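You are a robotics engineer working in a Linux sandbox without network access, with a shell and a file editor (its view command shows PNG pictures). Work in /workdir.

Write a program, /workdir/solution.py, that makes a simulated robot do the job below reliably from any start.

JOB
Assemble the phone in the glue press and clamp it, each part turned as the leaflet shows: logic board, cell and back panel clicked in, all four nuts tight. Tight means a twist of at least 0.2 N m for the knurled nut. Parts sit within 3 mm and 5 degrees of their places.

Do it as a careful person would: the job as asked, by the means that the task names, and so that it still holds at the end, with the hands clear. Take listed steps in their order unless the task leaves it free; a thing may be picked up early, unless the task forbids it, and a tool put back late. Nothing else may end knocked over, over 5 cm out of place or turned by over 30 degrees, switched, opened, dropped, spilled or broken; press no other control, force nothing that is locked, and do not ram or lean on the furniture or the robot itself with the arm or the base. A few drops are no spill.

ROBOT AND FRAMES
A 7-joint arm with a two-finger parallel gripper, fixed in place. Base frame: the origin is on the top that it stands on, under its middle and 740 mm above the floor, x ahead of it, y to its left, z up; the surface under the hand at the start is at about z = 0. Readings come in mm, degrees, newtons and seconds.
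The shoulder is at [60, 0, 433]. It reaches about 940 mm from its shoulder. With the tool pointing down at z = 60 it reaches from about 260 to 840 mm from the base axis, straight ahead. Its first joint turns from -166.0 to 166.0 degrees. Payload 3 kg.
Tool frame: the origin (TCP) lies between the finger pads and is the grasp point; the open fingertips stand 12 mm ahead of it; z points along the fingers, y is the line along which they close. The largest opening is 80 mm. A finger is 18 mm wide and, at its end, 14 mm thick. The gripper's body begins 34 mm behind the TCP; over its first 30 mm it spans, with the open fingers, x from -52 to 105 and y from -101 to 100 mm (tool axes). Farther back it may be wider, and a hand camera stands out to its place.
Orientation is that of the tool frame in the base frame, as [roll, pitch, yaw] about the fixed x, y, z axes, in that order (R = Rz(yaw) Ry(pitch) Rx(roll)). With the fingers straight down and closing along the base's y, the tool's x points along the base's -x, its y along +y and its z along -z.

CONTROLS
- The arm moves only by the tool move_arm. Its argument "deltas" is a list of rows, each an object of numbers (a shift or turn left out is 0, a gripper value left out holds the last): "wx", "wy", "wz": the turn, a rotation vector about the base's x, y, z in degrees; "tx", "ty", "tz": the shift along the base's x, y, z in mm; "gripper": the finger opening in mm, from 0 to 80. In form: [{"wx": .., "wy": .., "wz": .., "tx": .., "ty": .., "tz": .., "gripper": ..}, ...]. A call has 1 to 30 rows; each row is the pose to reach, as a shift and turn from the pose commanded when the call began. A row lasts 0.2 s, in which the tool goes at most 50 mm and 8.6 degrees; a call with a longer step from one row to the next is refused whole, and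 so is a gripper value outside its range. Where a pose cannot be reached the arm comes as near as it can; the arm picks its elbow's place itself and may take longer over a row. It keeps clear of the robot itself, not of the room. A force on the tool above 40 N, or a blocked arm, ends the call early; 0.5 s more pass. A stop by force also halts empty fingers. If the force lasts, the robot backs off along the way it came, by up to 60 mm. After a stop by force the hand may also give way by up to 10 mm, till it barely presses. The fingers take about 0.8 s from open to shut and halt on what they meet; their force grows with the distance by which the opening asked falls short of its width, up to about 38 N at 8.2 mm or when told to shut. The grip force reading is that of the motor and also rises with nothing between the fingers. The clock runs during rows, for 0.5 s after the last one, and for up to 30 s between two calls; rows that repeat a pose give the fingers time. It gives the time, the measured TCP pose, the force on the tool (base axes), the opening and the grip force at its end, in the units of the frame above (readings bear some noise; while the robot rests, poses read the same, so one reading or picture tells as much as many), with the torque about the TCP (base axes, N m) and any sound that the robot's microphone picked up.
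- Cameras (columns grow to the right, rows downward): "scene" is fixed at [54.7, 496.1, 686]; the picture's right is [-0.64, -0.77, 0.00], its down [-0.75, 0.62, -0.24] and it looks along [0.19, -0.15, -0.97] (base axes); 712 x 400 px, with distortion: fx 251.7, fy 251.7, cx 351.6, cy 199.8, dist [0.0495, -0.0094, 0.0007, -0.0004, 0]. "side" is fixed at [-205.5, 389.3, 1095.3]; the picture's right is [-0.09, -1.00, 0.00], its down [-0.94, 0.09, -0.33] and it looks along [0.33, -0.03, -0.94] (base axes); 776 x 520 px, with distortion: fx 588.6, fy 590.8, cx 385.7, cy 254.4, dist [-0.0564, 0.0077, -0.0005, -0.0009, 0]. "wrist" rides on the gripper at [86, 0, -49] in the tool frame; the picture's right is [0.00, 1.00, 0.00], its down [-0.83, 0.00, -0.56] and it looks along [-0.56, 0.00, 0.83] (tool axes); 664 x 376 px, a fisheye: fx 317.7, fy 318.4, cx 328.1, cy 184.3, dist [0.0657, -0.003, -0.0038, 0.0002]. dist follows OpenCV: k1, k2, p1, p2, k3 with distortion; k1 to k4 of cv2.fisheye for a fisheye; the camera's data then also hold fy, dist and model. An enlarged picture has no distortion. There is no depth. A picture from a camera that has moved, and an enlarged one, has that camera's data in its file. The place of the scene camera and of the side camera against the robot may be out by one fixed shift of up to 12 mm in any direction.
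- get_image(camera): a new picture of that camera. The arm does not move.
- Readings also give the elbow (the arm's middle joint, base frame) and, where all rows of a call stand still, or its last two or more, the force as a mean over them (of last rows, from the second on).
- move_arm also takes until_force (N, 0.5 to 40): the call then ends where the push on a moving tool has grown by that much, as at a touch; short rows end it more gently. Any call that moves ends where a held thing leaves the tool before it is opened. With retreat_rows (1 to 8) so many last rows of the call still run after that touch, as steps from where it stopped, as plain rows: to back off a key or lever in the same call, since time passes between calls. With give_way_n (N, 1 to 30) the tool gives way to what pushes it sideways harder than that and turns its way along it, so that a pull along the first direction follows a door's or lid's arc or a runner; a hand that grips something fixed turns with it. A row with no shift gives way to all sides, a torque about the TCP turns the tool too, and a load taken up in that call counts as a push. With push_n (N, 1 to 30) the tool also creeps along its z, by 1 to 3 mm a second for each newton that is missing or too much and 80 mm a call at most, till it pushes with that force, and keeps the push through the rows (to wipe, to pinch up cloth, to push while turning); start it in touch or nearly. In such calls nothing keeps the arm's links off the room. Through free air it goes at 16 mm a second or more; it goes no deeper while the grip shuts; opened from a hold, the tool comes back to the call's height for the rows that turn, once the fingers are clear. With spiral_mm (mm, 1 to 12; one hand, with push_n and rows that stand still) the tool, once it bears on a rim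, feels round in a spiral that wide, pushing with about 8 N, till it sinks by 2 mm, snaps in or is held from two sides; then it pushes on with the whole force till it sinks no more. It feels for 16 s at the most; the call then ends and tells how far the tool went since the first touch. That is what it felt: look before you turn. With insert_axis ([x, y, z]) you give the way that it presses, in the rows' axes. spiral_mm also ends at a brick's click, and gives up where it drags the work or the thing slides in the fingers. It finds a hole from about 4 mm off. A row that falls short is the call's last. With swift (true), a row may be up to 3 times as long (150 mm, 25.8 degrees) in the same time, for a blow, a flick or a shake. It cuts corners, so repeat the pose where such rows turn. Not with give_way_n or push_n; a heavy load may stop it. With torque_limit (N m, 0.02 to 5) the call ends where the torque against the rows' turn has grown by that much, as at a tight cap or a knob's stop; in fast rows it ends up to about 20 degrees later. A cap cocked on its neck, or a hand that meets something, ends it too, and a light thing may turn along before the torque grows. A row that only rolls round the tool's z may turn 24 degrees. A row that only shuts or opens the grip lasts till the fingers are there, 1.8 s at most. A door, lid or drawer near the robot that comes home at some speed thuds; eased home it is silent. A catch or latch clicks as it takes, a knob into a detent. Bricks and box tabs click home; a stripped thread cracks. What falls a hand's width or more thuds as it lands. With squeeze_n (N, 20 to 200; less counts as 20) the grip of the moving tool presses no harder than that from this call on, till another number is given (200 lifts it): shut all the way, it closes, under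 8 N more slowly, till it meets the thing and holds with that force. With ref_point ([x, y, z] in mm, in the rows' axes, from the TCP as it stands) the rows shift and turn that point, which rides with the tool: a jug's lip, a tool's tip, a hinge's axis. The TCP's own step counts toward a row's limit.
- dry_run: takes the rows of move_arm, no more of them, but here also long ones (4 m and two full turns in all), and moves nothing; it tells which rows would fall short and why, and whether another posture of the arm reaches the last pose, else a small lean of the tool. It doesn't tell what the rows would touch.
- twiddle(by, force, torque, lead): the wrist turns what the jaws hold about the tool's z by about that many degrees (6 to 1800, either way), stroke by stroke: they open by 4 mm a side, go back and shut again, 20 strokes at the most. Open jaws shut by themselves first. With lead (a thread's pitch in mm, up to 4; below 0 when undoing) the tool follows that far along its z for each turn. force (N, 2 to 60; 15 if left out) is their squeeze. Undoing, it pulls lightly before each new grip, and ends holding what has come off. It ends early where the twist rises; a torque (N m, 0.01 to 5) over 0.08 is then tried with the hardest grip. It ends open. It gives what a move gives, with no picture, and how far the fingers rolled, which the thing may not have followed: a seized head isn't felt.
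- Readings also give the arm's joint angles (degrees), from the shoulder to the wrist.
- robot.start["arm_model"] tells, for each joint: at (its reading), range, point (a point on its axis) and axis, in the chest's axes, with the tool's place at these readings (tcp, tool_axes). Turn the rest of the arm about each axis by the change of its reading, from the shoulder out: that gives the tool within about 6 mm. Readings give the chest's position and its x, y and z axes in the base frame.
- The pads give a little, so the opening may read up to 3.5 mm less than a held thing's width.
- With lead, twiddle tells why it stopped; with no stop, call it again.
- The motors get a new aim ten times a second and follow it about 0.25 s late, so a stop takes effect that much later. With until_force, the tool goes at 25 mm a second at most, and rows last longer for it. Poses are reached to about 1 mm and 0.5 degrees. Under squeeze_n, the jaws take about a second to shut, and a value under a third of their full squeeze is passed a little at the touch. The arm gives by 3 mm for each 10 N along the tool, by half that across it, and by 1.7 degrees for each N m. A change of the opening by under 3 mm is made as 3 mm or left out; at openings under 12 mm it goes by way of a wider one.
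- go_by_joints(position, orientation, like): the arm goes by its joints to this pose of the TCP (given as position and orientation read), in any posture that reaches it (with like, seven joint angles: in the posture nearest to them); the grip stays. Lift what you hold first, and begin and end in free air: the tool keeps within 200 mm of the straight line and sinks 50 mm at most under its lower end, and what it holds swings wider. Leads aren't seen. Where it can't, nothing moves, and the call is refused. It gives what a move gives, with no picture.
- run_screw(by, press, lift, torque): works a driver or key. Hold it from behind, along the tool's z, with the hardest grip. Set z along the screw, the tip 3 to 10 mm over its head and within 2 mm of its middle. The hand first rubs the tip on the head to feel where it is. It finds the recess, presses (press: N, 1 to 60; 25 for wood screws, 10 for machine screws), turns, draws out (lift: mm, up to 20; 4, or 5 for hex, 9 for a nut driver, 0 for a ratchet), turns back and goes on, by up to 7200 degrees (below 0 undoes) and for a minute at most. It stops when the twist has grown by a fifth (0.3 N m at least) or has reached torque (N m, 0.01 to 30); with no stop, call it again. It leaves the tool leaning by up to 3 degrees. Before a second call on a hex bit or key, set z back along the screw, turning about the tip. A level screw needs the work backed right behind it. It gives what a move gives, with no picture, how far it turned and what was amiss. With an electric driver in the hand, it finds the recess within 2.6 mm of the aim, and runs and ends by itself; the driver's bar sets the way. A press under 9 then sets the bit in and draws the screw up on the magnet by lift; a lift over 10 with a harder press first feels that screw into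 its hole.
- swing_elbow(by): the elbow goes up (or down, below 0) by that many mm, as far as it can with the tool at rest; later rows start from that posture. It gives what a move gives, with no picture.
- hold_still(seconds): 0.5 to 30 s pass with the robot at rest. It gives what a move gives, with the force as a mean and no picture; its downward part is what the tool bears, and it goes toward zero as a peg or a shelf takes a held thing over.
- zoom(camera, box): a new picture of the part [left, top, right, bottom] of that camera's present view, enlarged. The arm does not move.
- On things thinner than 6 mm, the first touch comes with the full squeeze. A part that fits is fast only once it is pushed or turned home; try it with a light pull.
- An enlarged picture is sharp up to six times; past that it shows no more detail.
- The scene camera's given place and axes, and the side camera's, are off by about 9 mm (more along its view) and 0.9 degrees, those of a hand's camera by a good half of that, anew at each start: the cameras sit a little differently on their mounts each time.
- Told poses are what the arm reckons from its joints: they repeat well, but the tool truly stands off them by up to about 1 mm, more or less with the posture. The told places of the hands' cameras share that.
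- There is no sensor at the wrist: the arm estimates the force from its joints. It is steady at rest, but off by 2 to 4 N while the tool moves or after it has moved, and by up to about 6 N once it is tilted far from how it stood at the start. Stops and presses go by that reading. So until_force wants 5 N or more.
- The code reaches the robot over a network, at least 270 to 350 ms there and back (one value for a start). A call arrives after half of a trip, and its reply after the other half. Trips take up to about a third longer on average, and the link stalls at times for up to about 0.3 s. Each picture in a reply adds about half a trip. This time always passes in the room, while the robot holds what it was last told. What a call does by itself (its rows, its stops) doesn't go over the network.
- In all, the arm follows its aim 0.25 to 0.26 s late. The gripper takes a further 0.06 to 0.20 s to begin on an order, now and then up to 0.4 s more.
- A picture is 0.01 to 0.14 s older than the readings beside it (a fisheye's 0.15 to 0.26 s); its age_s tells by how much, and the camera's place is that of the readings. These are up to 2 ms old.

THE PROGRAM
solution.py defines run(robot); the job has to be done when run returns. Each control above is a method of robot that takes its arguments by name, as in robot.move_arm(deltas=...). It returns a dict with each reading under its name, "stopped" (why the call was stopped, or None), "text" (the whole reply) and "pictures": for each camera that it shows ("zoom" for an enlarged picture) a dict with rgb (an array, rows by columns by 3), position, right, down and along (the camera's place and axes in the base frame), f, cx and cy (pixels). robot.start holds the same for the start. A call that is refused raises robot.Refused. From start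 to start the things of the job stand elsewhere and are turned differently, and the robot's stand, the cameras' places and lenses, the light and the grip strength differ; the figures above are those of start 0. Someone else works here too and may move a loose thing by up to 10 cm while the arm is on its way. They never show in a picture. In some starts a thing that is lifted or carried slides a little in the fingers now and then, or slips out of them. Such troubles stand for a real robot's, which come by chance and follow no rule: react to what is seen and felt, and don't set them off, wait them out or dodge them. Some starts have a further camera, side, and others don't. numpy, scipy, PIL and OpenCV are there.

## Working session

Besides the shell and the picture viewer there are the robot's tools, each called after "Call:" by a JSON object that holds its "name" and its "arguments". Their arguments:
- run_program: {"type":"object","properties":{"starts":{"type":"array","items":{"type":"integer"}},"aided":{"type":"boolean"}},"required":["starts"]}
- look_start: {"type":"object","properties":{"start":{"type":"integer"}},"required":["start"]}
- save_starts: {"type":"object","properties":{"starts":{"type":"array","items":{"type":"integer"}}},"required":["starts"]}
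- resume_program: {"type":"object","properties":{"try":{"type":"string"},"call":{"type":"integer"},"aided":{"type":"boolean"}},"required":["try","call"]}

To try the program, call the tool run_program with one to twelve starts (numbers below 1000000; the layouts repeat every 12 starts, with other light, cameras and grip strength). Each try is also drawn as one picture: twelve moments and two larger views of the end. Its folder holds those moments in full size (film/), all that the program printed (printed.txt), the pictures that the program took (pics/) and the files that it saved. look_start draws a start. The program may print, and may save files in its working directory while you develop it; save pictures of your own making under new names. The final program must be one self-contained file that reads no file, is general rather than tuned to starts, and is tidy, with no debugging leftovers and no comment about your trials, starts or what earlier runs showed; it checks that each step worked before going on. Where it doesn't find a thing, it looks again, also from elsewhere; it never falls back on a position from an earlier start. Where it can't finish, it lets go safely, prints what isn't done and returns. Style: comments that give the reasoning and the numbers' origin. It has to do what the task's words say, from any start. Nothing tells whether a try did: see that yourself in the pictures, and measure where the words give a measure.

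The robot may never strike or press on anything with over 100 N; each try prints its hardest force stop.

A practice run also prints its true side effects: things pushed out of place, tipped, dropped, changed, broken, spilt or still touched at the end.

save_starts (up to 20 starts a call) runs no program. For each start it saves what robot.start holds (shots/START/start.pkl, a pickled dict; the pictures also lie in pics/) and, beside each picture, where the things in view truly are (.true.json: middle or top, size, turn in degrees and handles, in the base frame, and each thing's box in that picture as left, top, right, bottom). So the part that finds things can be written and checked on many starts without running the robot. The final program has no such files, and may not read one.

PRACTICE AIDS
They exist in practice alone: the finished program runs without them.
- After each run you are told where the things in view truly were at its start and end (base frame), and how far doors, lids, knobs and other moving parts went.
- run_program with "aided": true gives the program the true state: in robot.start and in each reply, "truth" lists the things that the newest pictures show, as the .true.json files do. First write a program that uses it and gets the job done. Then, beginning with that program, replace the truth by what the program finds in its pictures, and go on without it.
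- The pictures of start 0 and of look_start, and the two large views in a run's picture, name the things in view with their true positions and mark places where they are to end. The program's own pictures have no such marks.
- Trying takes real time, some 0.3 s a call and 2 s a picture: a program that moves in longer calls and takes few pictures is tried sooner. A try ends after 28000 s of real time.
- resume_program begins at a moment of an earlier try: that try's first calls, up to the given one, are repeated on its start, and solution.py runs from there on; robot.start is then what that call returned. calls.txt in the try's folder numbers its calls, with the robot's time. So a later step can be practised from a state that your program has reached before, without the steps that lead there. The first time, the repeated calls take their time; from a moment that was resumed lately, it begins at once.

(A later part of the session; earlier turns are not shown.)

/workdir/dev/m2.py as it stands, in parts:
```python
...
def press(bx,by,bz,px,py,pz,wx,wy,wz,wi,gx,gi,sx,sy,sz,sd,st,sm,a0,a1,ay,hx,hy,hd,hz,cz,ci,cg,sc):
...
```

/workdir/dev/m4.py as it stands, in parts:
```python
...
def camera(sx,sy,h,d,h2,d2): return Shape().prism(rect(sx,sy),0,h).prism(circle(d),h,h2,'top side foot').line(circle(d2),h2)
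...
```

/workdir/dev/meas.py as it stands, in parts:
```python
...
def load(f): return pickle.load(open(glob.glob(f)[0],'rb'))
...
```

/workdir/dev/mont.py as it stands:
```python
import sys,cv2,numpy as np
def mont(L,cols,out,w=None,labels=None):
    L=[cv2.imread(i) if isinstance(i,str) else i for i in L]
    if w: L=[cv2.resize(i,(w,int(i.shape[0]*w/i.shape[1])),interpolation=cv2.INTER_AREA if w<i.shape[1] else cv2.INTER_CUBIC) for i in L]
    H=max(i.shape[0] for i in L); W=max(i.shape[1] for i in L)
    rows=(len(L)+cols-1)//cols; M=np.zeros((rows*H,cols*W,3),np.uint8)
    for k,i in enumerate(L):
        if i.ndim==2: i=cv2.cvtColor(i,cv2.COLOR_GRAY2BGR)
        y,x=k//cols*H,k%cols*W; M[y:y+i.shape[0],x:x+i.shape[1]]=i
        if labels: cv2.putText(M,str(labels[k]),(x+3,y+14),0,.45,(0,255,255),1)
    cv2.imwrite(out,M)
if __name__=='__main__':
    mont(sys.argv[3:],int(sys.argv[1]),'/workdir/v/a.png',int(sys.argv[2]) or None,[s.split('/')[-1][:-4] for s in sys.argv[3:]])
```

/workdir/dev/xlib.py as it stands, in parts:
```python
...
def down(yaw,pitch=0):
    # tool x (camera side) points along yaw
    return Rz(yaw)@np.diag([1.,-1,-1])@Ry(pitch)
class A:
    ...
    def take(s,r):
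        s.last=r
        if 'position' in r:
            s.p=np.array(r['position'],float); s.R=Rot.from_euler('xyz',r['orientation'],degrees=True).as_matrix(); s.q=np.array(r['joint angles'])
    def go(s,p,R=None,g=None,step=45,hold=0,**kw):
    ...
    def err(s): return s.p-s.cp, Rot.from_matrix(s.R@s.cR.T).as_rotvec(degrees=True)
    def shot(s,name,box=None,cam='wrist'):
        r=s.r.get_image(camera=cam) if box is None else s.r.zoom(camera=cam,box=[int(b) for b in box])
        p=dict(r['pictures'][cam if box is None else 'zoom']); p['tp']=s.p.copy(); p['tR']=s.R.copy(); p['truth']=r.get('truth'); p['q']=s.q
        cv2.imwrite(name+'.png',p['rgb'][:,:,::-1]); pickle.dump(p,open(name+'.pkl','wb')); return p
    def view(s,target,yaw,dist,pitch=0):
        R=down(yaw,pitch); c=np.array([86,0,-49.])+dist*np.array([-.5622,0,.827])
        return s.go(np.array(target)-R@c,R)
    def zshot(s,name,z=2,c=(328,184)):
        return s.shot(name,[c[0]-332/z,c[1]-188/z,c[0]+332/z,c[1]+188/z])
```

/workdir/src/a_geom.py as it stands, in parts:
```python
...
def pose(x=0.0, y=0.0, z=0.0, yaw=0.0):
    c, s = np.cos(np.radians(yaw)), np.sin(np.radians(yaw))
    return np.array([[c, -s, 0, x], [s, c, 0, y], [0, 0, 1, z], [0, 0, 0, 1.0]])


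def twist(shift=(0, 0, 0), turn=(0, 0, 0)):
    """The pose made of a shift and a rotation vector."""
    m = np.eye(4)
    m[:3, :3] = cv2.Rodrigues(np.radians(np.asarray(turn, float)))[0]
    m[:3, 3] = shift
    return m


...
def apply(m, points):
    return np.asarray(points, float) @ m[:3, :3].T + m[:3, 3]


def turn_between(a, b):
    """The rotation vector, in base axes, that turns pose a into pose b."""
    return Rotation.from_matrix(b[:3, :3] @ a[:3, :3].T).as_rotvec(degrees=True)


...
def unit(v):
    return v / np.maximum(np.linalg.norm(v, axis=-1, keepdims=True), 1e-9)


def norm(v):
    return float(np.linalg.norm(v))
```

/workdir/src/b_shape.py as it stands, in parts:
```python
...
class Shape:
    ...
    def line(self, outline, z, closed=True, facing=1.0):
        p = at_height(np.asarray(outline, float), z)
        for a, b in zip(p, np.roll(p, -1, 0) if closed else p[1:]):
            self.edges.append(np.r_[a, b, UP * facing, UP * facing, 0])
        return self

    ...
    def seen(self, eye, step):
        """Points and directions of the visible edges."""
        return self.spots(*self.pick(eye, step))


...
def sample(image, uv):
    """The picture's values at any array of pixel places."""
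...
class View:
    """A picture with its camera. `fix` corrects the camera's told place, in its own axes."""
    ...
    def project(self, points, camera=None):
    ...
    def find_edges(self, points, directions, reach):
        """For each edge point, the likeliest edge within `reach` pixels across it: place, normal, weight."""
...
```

View /workdir/v/a.png

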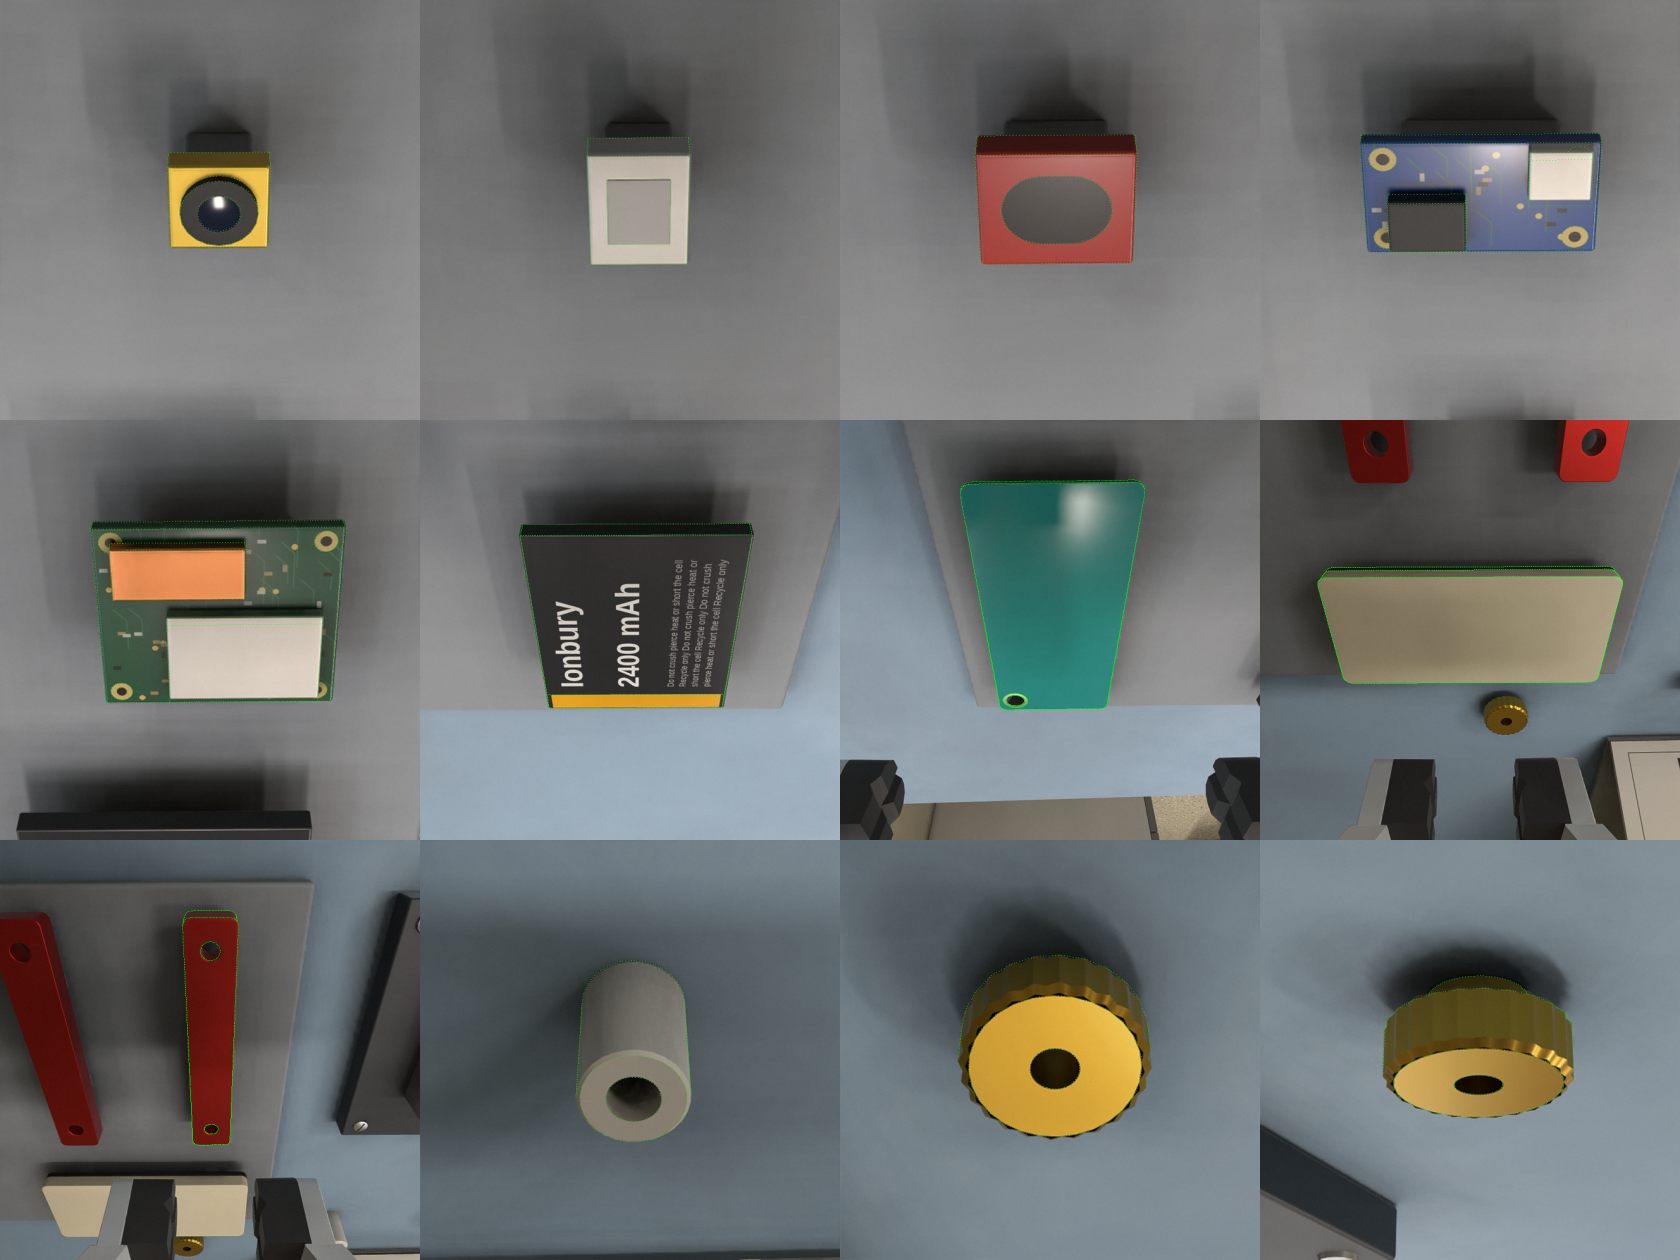

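```bash
cd /workdir
cat > dev/m5.py <<'E'
exec(open('/workdir/dev/meas.py').read())
M=[];Q=[]
for f in glob.glob('runs/00[56]*/*.pkl'):
    p=pickle.load(open(f,'rb'))
    if '/F' in f: print(f,p['tR'].T@p['along'],p['f'],p['cx'],p['cy'],p['rgb'].shape,p['tp']); continue
    M.append(p['tR'].T@(p['position']-p['tp'])); Q.append(p['tR'].T@np.c_[p['right'],p['down'],p['along']])
print(np.mean(M,0),np.std(M,0)); print(np.round(np.mean(Q,0),4).tolist(),np.std(Q,0).max())
for s in range(12):
    d=load(f'shots/{s}/start.pkl'); p=d['pictures']['wrist']; R=Rotation.from_euler('xyz',d['orientation'],degrees=True).as_matrix()
    print(s,R.T@(p['position']-d['position']),np.round(R.T@p['along'],4).tolist())
E
python3 dev/m5.py; cd runs/006*; python3 ../../dev/mont.py 2 0 F0.png F2.png
```

```text
runs/006_start13/F1.pkl [-0.56  0.    0.83] 317.7 328.1 184.3 (376, 664, 3) [479.6 400.3  59.9]
runs/006_start13/F2.pkl [-0.56  0.    0.83] 841.6 333.7 -4.7 (664, 664, 3) [479.2 400.6  40.1]
runs/006_start13/F0.pkl [-0.56  0.    0.83] 1132.8 332.3 -194.0 (664, 664, 3) [479.6 400.3  59.9]
[ 86.01  -0.23 -48.61] [0.27 0.28 0.16]
[[0.0015, -0.8271, -0.562], [1.0, 0.0009, 0.0013], [-0.0005, -0.562, 0.8271]] 0.0008572623074107012
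0 [ 86.   -0.4 -48.7] [-0.5622, 0.0015, 0.8271]
1 [ 85.6   -0.35 -48.4 ] [-0.5634, 0.0002, 0.8262]
2 [ 85.9   0.3 -48.5] [-0.5612, -0.0015, 0.8277]
3 [ 86.     0.53 -48.4 ] [-0.5633, -0.0018, 0.8263]
4 [ 85.98  -0.57 -48.55] [-0.5617, -0.0016, 0.8273]
5 [ 84.8  -0.  -47. ] [-0.5626, 0.0022, 0.8268]
6 [ 85.9    0.55 -48.6 ] [-0.5628, -0.0012, 0.8266]
7 [ 85.8  -0.1 -48.6] [-0.5635, 0.0009, 0.8262]
8 [ 86.1   0.1 -48.6] [-0.5629, 0.0006, 0.8265]
9 [ 85.8    0.02 -48.4 ] [-0.5621, 0.0013, 0.8271]
10 [ 86.     0.15 -48.6 ] [-0.5613, 0.0011, 0.8276]
11 [ 85.38   0.36 -48.45] [-0.5629, 0.0017, 0.8265]
```

View /workdir/v/a.png

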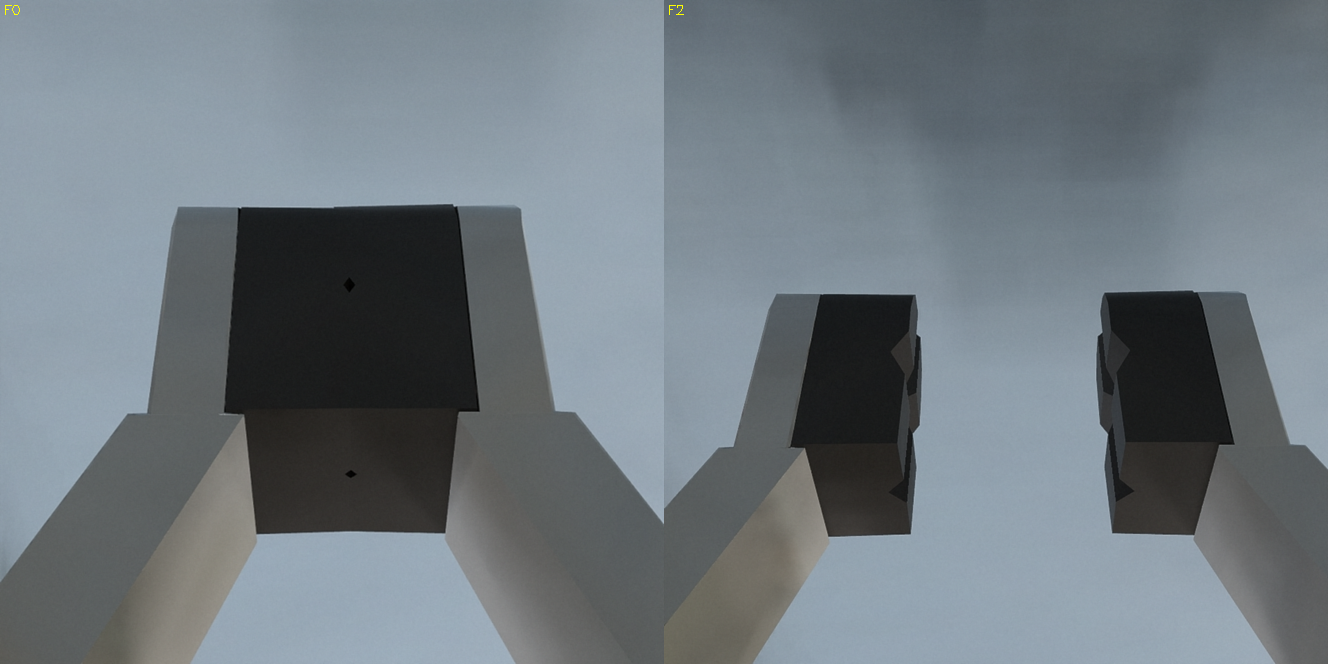

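```bash
cd /workdir; cat > dev/x4.py <<'E'
def run(robot):
    import os
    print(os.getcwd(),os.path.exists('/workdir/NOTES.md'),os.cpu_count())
    a=A(robot)
    a.go(a.p+[0,0,60]); a.go([420,60,300],down(200))
    P=np.array([445.6,119.2,15.])
    a.view(P+[10,10,0],225,170); a.take(robot.hold_still(seconds=1))
    p0=a.cp.copy(); rng=np.random.default_rng(0)
    D=[[0,0,0]]+[[.2*k,0,0] for k in (1,2,3,4,5,4,3,2,1,0)]+[[0,0,0]]+[rng.uniform(-8,8,3) for k in range(8)]+[[0,0,0],[0,0,5],[0,0,0],[0,0,5],[0,0,0]]
    for i,d in enumerate(D):
        a.go(p0+d); q=a.p.copy()
        p=a.shot('T%02d'%i,[328-100,160-57,328+100,160+57]); p['cmd']=a.cp.copy(); a.take(robot.hold_still(seconds=.5)); p['tp2']=a.p.copy(); pickle.dump(p,open('T%02d.pkl'%i,'wb'))
    a.go([480,400,150],down(220))
    for i,(g,box) in enumerate([(80,[150,250,510,376]),(80,[170,270,280,376]),(80,[380,270,490,376]),(40,[230,250,430,376]),(20,[260,260,400,376]),(0,[270,270,390,376])]):
        a.go(a.cp,g=g,hold=2); p=a.shot('F%d'%i,box); p['gap']=a.last['finger_gap']; pickle.dump(p,open('F%d.pkl'%i,'wb'))
E
cat dev/xlib.py dev/x4.py > solution.py
```

```text
(no output)
```

Call:
{"name": "run_program", "arguments": {"starts": [13,25]}}

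```text
start 13: the program ran to its end; ended at 102 s after 92 calls; force stops 0; side effects: none; picture: runs/007_start13/film.png
truly, at the start (base frame, mm): phone chassis middle [682.0, 224.0, 20.0], turned -138.0 degrees; rear camera middle [611.0, 363.0, 18.0], turned -138.0 degrees; buzzer motor middle [567.0, 323.0, 18.0], turned -138.0 degrees; ringer speaker middle [648.0, 322.0, 18.0], turned -138.0 degrees; port board middle [607.0, 278.0, 18.0], turned -138.0 degrees; pressure plate middle [383.0, -114.0, 21.0], turned -135.0 degrees; clamp bar middle [324.0, 2.0, 21.0], turned -135.0 degrees; clamp bar middle [274.0, -48.0, 21.0], turned -135.0 degrees; stop sleeve middle [308.0, -391.0, 12.0], turned -63.0 degrees; stop sleeve middle [324.0, -354.0, 12.0], turned 73.0 degrees; stop sleeve middle [225.0, -216.0, 20.0], turned 83.0 degrees; stop sleeve middle [509.0, -56.0, 12.0], turned 39.0 degrees; logic board middle [667.0, 406.0, 18.0], turned -138.0 degrees; pouch cell middle [729.0, 448.0, 18.0], turned -138.0 degrees; back panel middle [801.0, 331.0, 17.0], turned -138.0 degrees; knurled nut middle [374.0, 216.0, 7.0], turned 47.0 degrees
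truly, at the end (base frame, mm): phone chassis middle [682.0, 224.0, 20.0], turned -138.0 degrees; rear camera middle [611.0, 363.0, 18.0], turned -138.0 degrees; buzzer motor middle [567.0, 323.0, 18.0], turned -138.0 degrees; ringer speaker middle [648.0, 322.0, 18.0], turned -138.0 degrees; port board middle [607.0, 278.0, 18.0], turned -138.0 degrees; pressure plate middle [383.0, -114.0, 21.0], turned -135.0 degrees; clamp bar middle [324.0, 2.0, 21.0], turned -135.0 degrees; clamp bar middle [274.0, -48.0, 21.0], turned -135.0 degrees; stop sleeve middle [308.0, -391.0, 12.0], turned -63.0 degrees; stop sleeve middle [324.0, -354.0, 12.0], turned 73.0 degrees; stop sleeve middle [225.0, -216.0, 20.0], turned 83.0 degrees; stop sleeve middle [509.0, -56.0, 12.0], turned 39.0 degrees; logic board middle [667.0, 406.0, 18.0], turned -138.0 degrees; pouch cell middle [729.0, 448.0, 18.0], turned -138.0 degrees; back panel middle [801.0, 331.0, 17.0], turned -138.0 degrees; knurled nut middle [374.0, 216.0, 7.0], turned 47.0 degrees
/workdir/runs/007_start13 True 2

start 25: the program ran to its end; ended at 90 s after 92 calls; force stops 0; side effects: none; picture: runs/007_start25/film.png
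truly, at the start (base frame, mm): phone chassis middle [682.0, 224.0, 20.0], turned -138.0 degrees; rear camera middle [611.0, 363.0, 18.0], turned -138.0 degrees; buzzer motor middle [567.0, 323.0, 18.0], turned -138.0 degrees; ringer speaker middle [648.0, 322.0, 18.0], turned -138.0 degrees; port board middle [607.0, 278.0, 18.0], turned -138.0 degrees; pressure plate middle [383.0, -114.0, 21.0], turned -135.0 degrees; clamp bar middle [324.0, 2.0, 21.0], turned -135.0 degrees; clamp bar middle [274.0, -48.0, 21.0], turned -135.0 degrees; stop sleeve middle [308.0, -391.0, 12.0], turned -63.0 degrees; stop sleeve middle [324.0, -354.0, 12.0], turned 73.0 degrees; stop sleeve middle [225.0, -216.0, 20.0], turned 83.0 degrees; stop sleeve middle [509.0, -56.0, 12.0], turned 39.0 degrees; logic board middle [667.0, 406.0, 18.0], turned -138.0 degrees; pouch cell middle [729.0, 448.0, 18.0], turned -138.0 degrees; back panel middle [801.0, 331.0, 17.0], turned -138.0 degrees; knurled nut middle [374.0, 216.0, 7.0], turned 47.0 degrees
truly, at the end (base frame, mm): phone chassis middle [682.0, 224.0, 20.0], turned -138.0 degrees; rear camera middle [611.0, 363.0, 18.0], turned -138.0 degrees; buzzer motor middle [567.0, 323.0, 18.0], turned -138.0 degrees; ringer speaker middle [648.0, 322.0, 18.0], turned -138.0 degrees; port board middle [607.0, 278.0, 18.0], turned -138.0 degrees; pressure plate middle [383.0, -114.0, 21.0], turned -135.0 degrees; clamp bar middle [324.0, 2.0, 21.0], turned -135.0 degrees; clamp bar middle [274.0, -48.0, 21.0], turned -135.0 degrees; stop sleeve middle [308.0, -391.0, 12.0], turned -63.0 degrees; stop sleeve middle [324.0, -354.0, 12.0], turned 73.0 degrees; stop sleeve middle [225.0, -216.0, 20.0], turned 83.0 degrees; stop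 sleeve middle [509.0, -56.0, 12.0], turned 39.0 degrees; logic board middle [667.0, 406.0, 18.0], turned -138.0 degrees; pouch cell middle [729.0, 448.0, 18.0], turned -138.0 degrees; back panel middle [801.0, 331.0, 17.0], turned -138.0 degrees; knurled nut middle [374.0, 216.0, 7.0], turned 47.0 degrees
/workdir/runs/007_start25 True 2
```

```bash
cd /workdir; ls -d runs/*; stat -c '%y %n' runs/00[78]*/T00.pkl runs/00[78]*/F5.pkl
cat > dev/m6.py <<'E'
exec(open('/workdir/dev/m2.py').read().split("if __name__")[0])
par,pl,fix=pickle.load(open('dev/press.pkl','rb'))
sh=press(**par); T=pose(*pl); CAM=np.eye(4); CAM[:3,:3]=Rotation.from_matrix([[0,-.8269,-.5624],[1,0,0],[0,-.5624,.8269]]).as_matrix(); CAM[:3,3]=[86,0,-48.6]
FIX=twist(fix[:3],fix[3:]); rows=[]
for f in sorted(glob.glob('runs/007*/T*.pkl')):
    p=load(f); v=View(p,FIX)
    for reach in (10,6,4,2.5,2.5):
        P,D=sh.seen(apply(inv(T),v.eye),.7); P=apply(T,P); uv,n,w=v.find_edges(P,D@T[:3,:3].T,reach)
        s=least_squares(lambda x:((v.project(P,v.camera@twist(x[:3],x[3:]))-uv)*n).sum(1)*np.sqrt(w),np.zeros(6),loss='cauchy',f_scale=reach/5)
        v.camera=v.camera@twist(s.x[:3],s.x[3:])
    true=v.camera@inv(FIX)@inv(CAM); told=v.told@inv(CAM)
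    rows.append(np.r_[p['cmd'],true[:3,3],told[:3,3],p['tp'],p['tp2'],turn_between(true,told)])
R=np.array(rows); print('cmd | true-cmd | cam-true | read-true | read2-true | rot')
off=(R[:,3:6]-R[:,:3]).mean(0); print(off)
for r in R: t=r[3:6]-off; print(r[:3]-R[0,:3],t-r[:3],r[6:9]-t,r[9:12]-t,r[12:15]-t,r[15:])
E
python3 dev/m6.py
```

```text
runs/002_start1
runs/003_start9
runs/004_start1
runs/005_start13
runs/006_start13
runs/007_start13
runs/007_start25
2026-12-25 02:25:27.999631003 +0000 runs/007_start13/T00.pkl
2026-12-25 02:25:28.672062355 +0000 runs/007_start25/T00.pkl
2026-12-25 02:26:39.161937386 +0000 runs/007_start13/F5.pkl
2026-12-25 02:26:37.064812266 +0000 runs/007_start25/F5.pkl
cmd | true-cmd | cam-true | read-true | read2-true | rot
[ 0.37  0.58 -0.25]
[0. 0. 0.] [ 0.   -0.38  0.36] [ 0.03  0.27 -0.26] [-0.03  0.55 -0.35] [-0.03  0.55 -0.35] [ 0.14 -0.11 -0.02]
[0.2 0.  0. ] [-0.2  -0.37  0.37] [ 0.03  0.36 -0.26] [-0.03  0.54 -0.36] [-0.03  0.54 -0.36] [ 0.14 -0.12 -0.02]
[0.4 0.  0. ] [-0.41 -0.39  0.36] [ 0.04  0.27 -0.26] [-0.02  0.56 -0.35] [-0.02  0.56 -0.35] [ 0.14 -0.11 -0.02]
[0.6 0.  0. ] [-0.6  -0.36  0.36] [ 0.03  0.36 -0.26] [-0.03  0.53 -0.35] [-0.03  0.53 -0.35] [ 0.14 -0.12 -0.02]
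[0.8 0.  0. ] [ 0.08 -0.47  0.36] [-0.13  0.45 -0.33] [-0.11  0.44 -0.35] [-0.11  0.54 -0.15] [ 0.14 -0.14 -0.03]
[1. 0. 0.] [-0.11 -0.48  0.36] [-0.05  0.37 -0.33] [-0.02  0.65 -0.15] [-0.02  0.65 -0.15] [ 0.15 -0.15 -0.03]
[0.8 0.  0. ] [ 0.09 -0.47  0.37] [-0.05  0.36 -0.34] [-0.12  0.54 -0.16] [-0.02  0.64 -0.16] [ 0.15 -0.14 -0.03]
[0.6 0.  0. ] [ 0.29 -0.48  0.36] [-0.04  0.37 -0.33] [-0.12  0.55 -0.15] [-0.02  0.65 -0.15] [ 0.15 -0.14 -0.03]
[0.4 0.  0. ] [ 0.5  -0.48  0.37] [-0.05  0.37 -0.34] [-0.13  0.65 -0.16] [-0.03  0.55 -0.16] [ 0.15 -0.14 -0.02]
[0.2 0.  0. ] [-0.18 -0.91  0.37] [ 0.12  0.2  -0.25] [-0.15  0.48 -0.46] [-0.15  0.48 -0.46] [ 0.15 -0.13 -0.02]
[0. 0. 0.] [-0.01 -0.93  0.34] [ 0.15  0.22 -0.33] [-0.12  0.5  -0.43] [-0.12  0.5  -0.43] [ 0.15 -0.12 -0.02]
[0. 0. 0.] [-0.01 -0.93  0.35] [ 0.15  0.22 -0.33] [-0.12  0.5  -0.44] [-0.12  0.5  -0.44] [ 0.15 -0.13 -0.02]
[ 2.19 -3.68 -7.34] [ 0.02 -1.03  0.87] [ 0.12  0.29 -0.32] [-0.24  0.68 -0.31] [-0.14  0.58 -0.41] [ 0.11 -0.13 -0.02]
[-7.74  5.01  6.6 ] [-0.04  0.06  0.42] [ 0.33 -0.09 -0.49] [ 0.34  0.19 -0.21] [ 0.34  0.09 -0.31] [ 0.28 -0.01  0.01]
[1.71 3.67 0.7 ] [-0.13 -0.62 -0.02] [ 0.07  0.32 -0.26] [-0.11  0.41 -0.57] [-0.11  0.41 -0.37] [ 0.24 -0.16 -0.03]
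[ 6.96  5.05 -7.96] [-0.31 -0.19 -0.25] [ 0.09  0.32 -0.38] [ 0.02  0.31 -0.58] [ 0.02  0.31 -0.18] [ 0.17 -0.13 -0.02]
[ 5.72 -7.46  3.67] [ 0.38 -0.18  0.02] [-0.08  0.47 -0.36] [-0.33  0.51 -0.19] [-0.23  0.51 -0.39] [ 0.11 -0.17 -0.04]
[-5.19  5.81  0.66] [ 0.35 -0.37  0.25] [ 0.39  0.04 -0.3 ] [ 0.11  0.23 -0.2 ] [ 0.31  0.23 -0.1 ] [ 0.27 -0.04 -0.  ]
[-3.2  -1.24 -7.55] [-0.31 -0.78  0.76] [ 0.05  0.23 -0.17] [ 0.09  0.59 -0.31] [-0.01  0.69 -0.21] [ 0.18 -0.05  0.01]
[-6.01  2.73  2.36] [-0.6  -0.13  0.09] [ 0.32  0.11 -0.52] [ 0.18  0.37 -0.03] [ 0.08  0.27 -0.13] [0.23 0.01 0.02]
[0. 0. 0.] [ 0.45 -0.91  0.06] [-0.07  0.31 -0.31] [ 0.02  0.68 -0.25] [ 0.02  0.58 -0.35] [ 0.17 -0.13 -0.03]
[0. 0. 5.] [-0.02  0.01  0.56] [-0.1   0.19 -0.31] [-0.11  0.46 -0.15] [-0.01  0.46 -0.25] [ 0.21 -0.17 -0.03]
[0. 0. 0.] [-0.09 -0.01  0.53] [-0.03  0.28 -0.31] [ 0.06  0.38 -0.52] [-0.14  0.48 -0.52] [ 0.17 -0.1  -0.02]
[0. 0. 5.] [-0.18 -0.02  0.62] [ 0.03  0.22 -0.4 ] [-0.05  0.29 -0.31] [ 0.05  0.29 -0.41] [ 0.21 -0.16 -0.02]
[0. 0. 0.] [ 0.41 -0.83  0.47] [ 0.08  0.11 -0.33] [ 0.06  0.5  -0.56] [ 0.06  0.5  -0.36] [ 0.16 -0.13 -0.03]
[0. 0. 0.] [-2.31  1.96 -1.16] [ 1.55 -1.89  0.98] [ 1.78 -1.99  0.77] [ 1.78 -1.99  0.77] [1.57 0.9  0.53]
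[0.2 0.  0. ] [-0.31  1.69 -1.1 ] [ 0.38 -1.34  1.23] [ 0.18 -1.82  0.61] [ 0.08 -1.92  1.11] [0.41 0.92 0.51]
[0.4 0.  0. ] [-0.55  1.59 -1.  ] [ 0.42 -1.24  1.24] [ 0.12 -1.82  1.01] [ 0.12 -1.82  1.01] [0.4  0.92 0.53]
[0.6 0.  0. ] [-0.48  1.95 -0.99] [ 0.15 -1.6   1.23] [-0.15 -2.18  1.  ] [-0.25 -2.18  1.  ] [0.58 0.79 0.47]
[0.8 0.  0. ] [-1.58 -0.7  -0.61] [1.33 0.76 0.33] [1.55 0.17 0.62] [1.55 0.37 0.72] [-0.44  0.99  0.14]
[1. 0. 0.] [ 0.43 -0.14 -0.78] [-0.88  0.2   0.61] [-0.66 -0.19  0.89] [-0.66 -0.19  0.89] [-0.45  0.07  0.16]
[0.8 0.  0. ] [-1.71 -0.13 -0.47] [1.47 0.19 0.3 ] [ 1.68 -0.2   0.58] [ 1.68 -0.2   0.58] [-0.08  1.1   0.17]
[0.6 0.  0. ] [-0.8   0.02 -0.28] [0.75 0.04 0.1 ] [ 0.97 -0.35  0.39] [ 0.97 -0.35  0.39] [-0.09  0.72  0.02]
[0.4 0.  0. ] [ 0.51 -0.34 -1.05] [-0.35  0.4   0.87] [-0.14  0.01  1.16] [-0.14  0.01  1.16] [-0.55  0.38  0.31]
[0.2 0.  0. ] [ 0.77  1.25 -1.04] [-0.41 -1.19  0.86] [-0.2  -1.58  1.15] [-0.2  -1.58  1.15] [0.31 0.56 0.36]
[0. 0. 0.] [-1.03  0.22  0.2 ] [0.69 0.25 0.05] [ 0.6  -0.05 -0.19] [ 0.6  -0.15 -0.29] [-0.13  0.56  0.03]
[0. 0. 0.] [ 0.61  1.02 -0.28] [-0.95 -0.65  0.53] [-1.04 -0.95  0.19] [-1.04 -0.95  0.19] [0.02 0.08 0.19]
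[ 2.19 -3.68 -7.34] [-2.54  1.15 -1.12] [ 2.6 -1.3  1.3] [ 2.61 -1.2   1.48] [ 2.51 -1.3   1.48] [0.97 2.03 0.06]
[-7.74  5.01  6.6 ] [1.01 1.37 0.09] [-1.2  -1.23 -0.16] [-1.4  -1.71  0.01] [-1.3  -1.71 -0.19] [ 0.77 -0.63  0.51]
[1.71 3.67 0.7 ] [1.53 2.05 0.54] [-1.79 -1.55 -0.62] [-2.06 -2.05 -0.83] [-2.06 -2.15 -0.63] [ 1.11 -1.05  0.4 ]
[ 6.96  5.05 -7.96] [-0.12  2.53 -0.65] [ 0.11 -2.2   0.45] [ 0.13 -2.61  0.31] [-0.07 -2.71  0.41] [1.05 0.71 0.72]
[ 5.72 -7.46  3.67] [-0.6   0.97  1.1 ] [ 0.52 -0.33 -1.43] [ 0.05 -0.54 -1.46] [ 0.45 -0.54 -1.46] [ 0.6  -0.18  0.38]
[-5.19  5.81  0.66] [1.27 2.4  0.22] [-1.4  -2.06 -0.03] [-1.31 -2.44 -0.07] [-1.41 -2.54 -0.07] [ 1.18 -0.56  0.58]
[-3.2  -1.24 -7.55] [-0.89 -2.27  0.06] [ 0.45  2.67 -0.18] [ 0.36  1.97 -0.  ] [ 0.26  2.27 -0.1 ] [-1.22  0.11 -0.51]
[-6.01  2.73  2.36] [1.81 0.54 1.46] [-1.84 -0.27 -1.03] [-2.03 -0.9  -1.4 ] [-2.03 -0.9  -1.4 ] [ 0.13 -0.99  0.27]
[0. 0. 0.] [-0.13 -2.44 -1.17] [-0.04  2.31  0.88] [-0.4   2.01  0.88] [-0.4   2.01  0.98] [-1.03 -0.16  0.42]
[0. 0. 5.] [ 2.66 -2.82  0.93] [-2.9   3.2  -1.07] [-2.79  2.89 -1.12] [-2.89  2.79 -1.32] [-1.31 -2.01 -0.39]
[0. 0. 0.] [ 0.88  1.28 -0.9 ] [-0.73 -0.52  0.51] [-1.01 -0.91  0.41] [-1.11 -0.91  0.51] [-0.01  0.18  0.2 ]
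[0. 0. 5.] [ 1.36 -2.56 -0.28] [-1.3   3.13 -0.27] [-1.59  2.83  0.09] [-1.59  2.83 -0.11] [-1.43 -1.11 -0.04]
[0. 0. 0.] [ 0.85  1.03 -0.45] [-1.   -0.46  0.49] [-1.08 -0.66  0.36] [-1.18 -0.66  0.46] [-0.11  0.01  0.18]
```

```bash
cd /workdir
cat > dev/m7.py <<'E'
exec(open('/workdir/dev/meas.py').read())
out=[]
for s,z in [(0,100),(1,100),(3,100),(6,100),(8,100),(9,100)]:
    v=View(load(f'shots/{s}/start.pkl')['pictures']['side'])
    X,Y=np.meshgrid(np.arange(300,-300,-1.5),np.arange(300,-300,-1.5),indexing='ij')
    im=sample(v.rgb,v.project(np.dstack([X,Y,X*0+z])))[:,:,::-1].copy(); im=(255*(im/255.)**.6).astype(np.uint8)
    for g in range(-300,301,100):
        k=int((300-g)/1.5); cv2.line(im,(k,0),(k,400),(0,0,255) if g==0 else (0,160,0),1); cv2.line(im,(0,k),(400,k),(0,0,255) if g==0 else (0,160,0),1)
    out.append(im)
mont(out,3,'v/a.png')
def hit(v,uv,z):
    s=least_squares(lambda x:v.project(np.r_[x,z])-uv,[300,0]); return s.x
L={1:[(1061-780,139),(1276-780,194),(1322-780,43)],2:[(271,659-520),(497,638-520)],3:[(1145-780,942-520),(938-780,843-520),(815-780,912-520)],5:[(1031-780,1257-1040),(947-780,1090-1040)],0:[(253,136),(447,117)],4:[(283,1166-1040),(504,1181-1040)],
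6:[(498,467),(240,410)],7:[(1179-776,175),(1274-776,283),(1364-776,147),(1241-776,62)],8:[(343,672-520),(506,784-520),(594,660-520)],9:[(1164-776,947-520),(955-776,843-520),(845-776,930-520)],10:[(286,1159-1040)],11:[(1145-776,1477-1040),(936-776,1385-1040),(806-776,1444-1040)]}
for s,c in sorted(L.items()):
    v=View(load(f'shots/{s}/start.pkl')['pictures']['side']); B=[hit(v,np.array(u),3) for u in c[:2]]
    print(s,B,norm(B[0]-B[-1]),np.degrees(np.arctan2(*(B[-1]-B[0])[::-1])).round(1),end=' ')
    if len(c)>2:
        e=unit(B[1]-B[0]); n=np.array([-e[1],e[0]]); r=least_squares(lambda x:v.project(np.r_[B[1]+n*x[0],x[1]])-c[2],[100,250]); print(r.x,r.fun,end='')
    print()
E
python3 dev/m7.py
```

```text
0 [array([472.8 , 608.64]), array([479.68, 191.33])] 417.36638659290475 -89.1 
1 [array([797.65, 180.56]), array([ 504.02, -130.59])] 427.8225412380566 -133.3 [182.52 227.84] [-0.  0.]
2 [array([ 693.99, -472.76]), array([ 277.12, -493.86])] 417.3995667473494 -177.1 
3 [array([708.64,  50.35]), array([ 421.22, -253.32])] 418.11731670549227 -133.4 [151.01 269.55] [-0.  0.]
4 [array([ 654.04, -461.2 ]), array([ 223.58, -480.24])] 430.8805750582274 -177.5 
5 [array([769.37, 131.09]), array([1087.61, -277.92])] 518.2279914566591 -52.1 
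6 [array([775.42, 114.19]), array([ 479.46, -189.33])] 423.9331486958362 -134.3 
7 [array([475.8,  17. ]), array([ 466.35, -403.17])] 420.27887892673516 -91.3 [141.09 271.04] [ 0. -0.]
8 [array([430.4 ,  49.68]), array([ 472.1 , -346.97])] 398.83462583818437 -84.0 [289.88  72.16] [-0.  0.]
9 [array([ 590.17, -463.35]), array([ 166.54, -469.28])] 423.6802996255468 -179.2 [152.12 264.63] [-0.  0.]
10 [array([ 648.96, -444.3 ])] 0.0 0.0 
11 [array([644.57,  46.8 ]), array([ 380.79, -250.42])] 397.3896369890228 -131.6 [143.44 285.54] [0. 0.]
```

View /workdir/v/a.png

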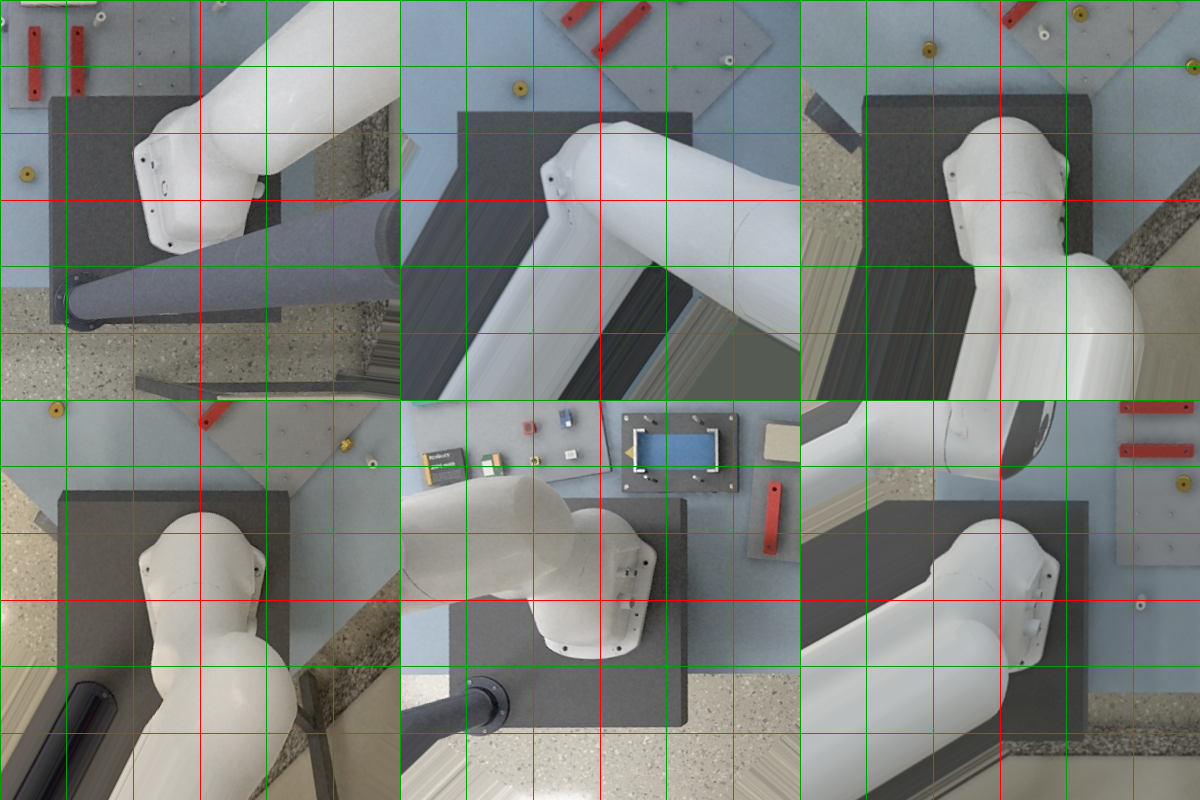

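```bash
cd /workdir
cat > dev/x5.py <<'E'
def run(robot):
    a=A(robot)
    a.go(a.p+[0,0,80]); a.go([330,-80,330],down(170)); a.go([320,-90,200],down(165))
    a.view([238,-91,20],180,230,30); print(a.q,a.err()); a.cp=a.p.copy(); a.cR=a.R.copy(); a.shot('a'); a.zshot('b',1.6)
    a.go([300,-90,160],down(165)); print(a.q,a.err()); a.cp=a.p.copy(); a.cR=a.R.copy()
    def dry(L):
        rows=[dict(zip(('tx','ty','tz','wx','wy','wz'),map(float,np.r_[np.array(p)-a.cp,Rot.from_matrix(R@a.cR.T).as_rotvec(degrees=True)]))) for p,R in L]
        t=time.time(); r=robot.dry_run(deltas=rows); return r['text'][:200].replace('would fall short: ','').replace('the last pose from here','')+' %.1fs'%(time.time()-t)
    for p in [(191,-53,65),(191,-129,65),(215,-53,45),(226,73,30)]:
        for yaw in (180,150,120,90,45,0,210,240,270,315):
            print(p,yaw,dry([([300,p[1],160],down((yaw+165)/2 if yaw<200 or 1 else 0)),([300,p[1],160],down(yaw)),([p[0],p[1],160],down(yaw)),(p,down(yaw))]))
E
cat dev/xlib.py dev/x5.py > solution.py
```

```text
(no output)
```

Call:
{"name": "run_program", "arguments": {"starts": [8]}}

```text
start 8: the program ran to its end; ended at 25 s after 47 calls; force stops 0; side effects: none; picture: runs/008_start8/film.png
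truly, at the start (base frame, mm): phone chassis middle [371.0, 118.0, 20.0], turned -80.0 degrees; rear camera middle [216.0, 133.0, 18.0], turned -80.0 degrees; buzzer motor middle [226.0, 73.0, 18.0], turned -80.0 degrees; ringer speaker middle [271.0, 142.0, 18.0], turned -80.0 degrees; port board middle [285.0, 83.0, 18.0], turned -80.0 degrees; pressure plate middle [241.0, -304.0, 21.0], turned -95.0 degrees; clamp bar middle [122.0, -254.0, 21.0], turned -95.0 degrees; clamp bar middle [116.0, -323.0, 21.0], turned -95.0 degrees; stop sleeve middle [404.0, -514.0, 12.0], turned -70.0 degrees; stop sleeve middle [412.0, -65.0, 12.0], turned -33.0 degrees; stop sleeve middle [497.0, -519.0, 12.0], turned 47.0 degrees; stop sleeve middle [239.0, -388.0, 20.0], turned -140.0 degrees; logic board middle [210.0, 202.0, 18.0], turned -80.0 degrees; pouch cell middle [207.0, 278.0, 18.0], turned -80.0 degrees; back panel middle [344.0, 276.0, 17.0], turned -80.0 degrees; knurled nut middle [318.0, -543.0, 7.0], turned 177.0 degrees
truly, at the end (base frame, mm): phone chassis middle [371.0, 118.0, 20.0], turned -80.0 degrees; rear camera middle [216.0, 133.0, 18.0], turned -80.0 degrees; buzzer motor middle [226.0, 73.0, 18.0], turned -80.0 degrees; ringer speaker middle [271.0, 142.0, 18.0], turned -80.0 degrees; port board middle [285.0, 83.0, 18.0], turned -80.0 degrees; pressure plate middle [241.0, -304.0, 21.0], turned -95.0 degrees; clamp bar middle [122.0, -254.0, 21.0], turned -95.0 degrees; clamp bar middle [116.0, -323.0, 21.0], turned -95.0 degrees; stop sleeve middle [404.0, -514.0, 12.0], turned -70.0 degrees; stop sleeve middle [412.0, -65.0, 12.0], turned -33.0 degrees; stop sleeve middle [497.0, -519.0, 12.0], turned 47.0 degrees; stop sleeve middle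 [239.0, -388.0, 20.0], turned -140.0 degrees; logic board middle [210.0, 202.0, 18.0], turned -80.0 degrees; pouch cell middle [207.0, 278.0, 18.0], turned -80.0 degrees; back panel middle [344.0, 276.0, 17.0], turned -80.0 degrees; knurled nut middle [318.0, -543.0, 7.0], turned 177.0 degrees
nd (1 is at the shoulder); short by 77.0 mm and 0.0 degrees; no clear posture reaches ; it does with the tool turned by [-15.0 0.2s
(215, -53, 45) 240 row 3, 4 (row 3: joint 4 at its end (1 is at the shoulder); short by 77.0 mm and 0.0 degrees; no clear posture reaches ; it does with the tool turned by [-8.0, 0.3s
(215, -53, 45) 270 row 3, 4 (row 3: joint 4 at its end (1 is at the shoulder); short by 78.0 mm and 0.0 degrees; no clear posture reaches ; it does with the tool turned by [0.0,  0.5s
(215, -53, 45) 315 row 3, 4 (row 3: joint 4 at its end (1 is at the shoulder); short by 79.0 mm and 0.0 degrees; no clear posture reaches ; it does with the tool turned by [-11.0 0.5s
(226, 73, 30) 180 row 3, 4 (row 3: joint 4 at its end (1 is at the shoulder); short by 61.0 mm and 0.0 degrees; no clear posture reaches ; it does with the tool turned by [-21.0 0.4s
(226, 73, 30) 150 row 3, 4 (row 3: joint 4 at its end (1 is at the shoulder); short by 61.0 mm and 0.0 degrees; no clear posture reaches ; it does with the tool turned by [-4.0, 0.7s
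(226, 73, 30) 120 row 3, 4 (row 3: joint 4 at its end (1 is at the shoulder); short by 61.0 mm and 0.0 degrees; no clear posture reaches ; it does with the tool turned by [-15.0 0.4s
(226, 73, 30) 90 row 3, 4 (row 3: joint 4 at its end (1 is at the shoulder); short by 61.0 mm and 0.0 degrees; no clear posture reaches ; it does with the tool turned by [0.0,  0.3s
(226, 73, 30) 45 row 3, 4 (row 3: joint 4 at its end (1 is at the shoulder); short by 61.0 mm and 0.0 degrees; no clear posture reaches ; it does with the tool turned by [11.0, 0.3s
(226, 73, 30) 0 row 2, 3, 4 (row 2: joint 4, 7 at its end (1 is at the shoulder); short by 0.0 mm and 22.0 degrees; another posture of the arm reaches the last pose) 0.3s
(226, 73, 30) 210 row 3, 4 (row 3: joint 4 at its end (1 is at the shoulder); short by 61.0 mm and 0.0 degrees; no clear posture reaches ; it does with the tool turned by [-15.0 0.3s
(226, 73, 30) 240 row 3, 4 (row 3: joint 4 at its end (1 is at the shoulder); short by 61.0 mm and 0.0 degrees; no clear posture reaches ; it does with the tool turned by [-8.0, 0.4s
(226, 73, 30) 270 row 3, 4 (row 3: joint 4 at its end (1 is at the shoulder); short by 61.0 mm and 0.0 degrees; no clear posture reaches ; it does with the tool turned by [0.0,  0.4s
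(226, 73, 30) 315 row 3, 4 (row 3: joint 4 at its end (1 is at the shoulder); short by 61.0 mm and 0.0 degrees; no clear posture reaches ; it does with the tool turned by [-11.0 0.4s
```

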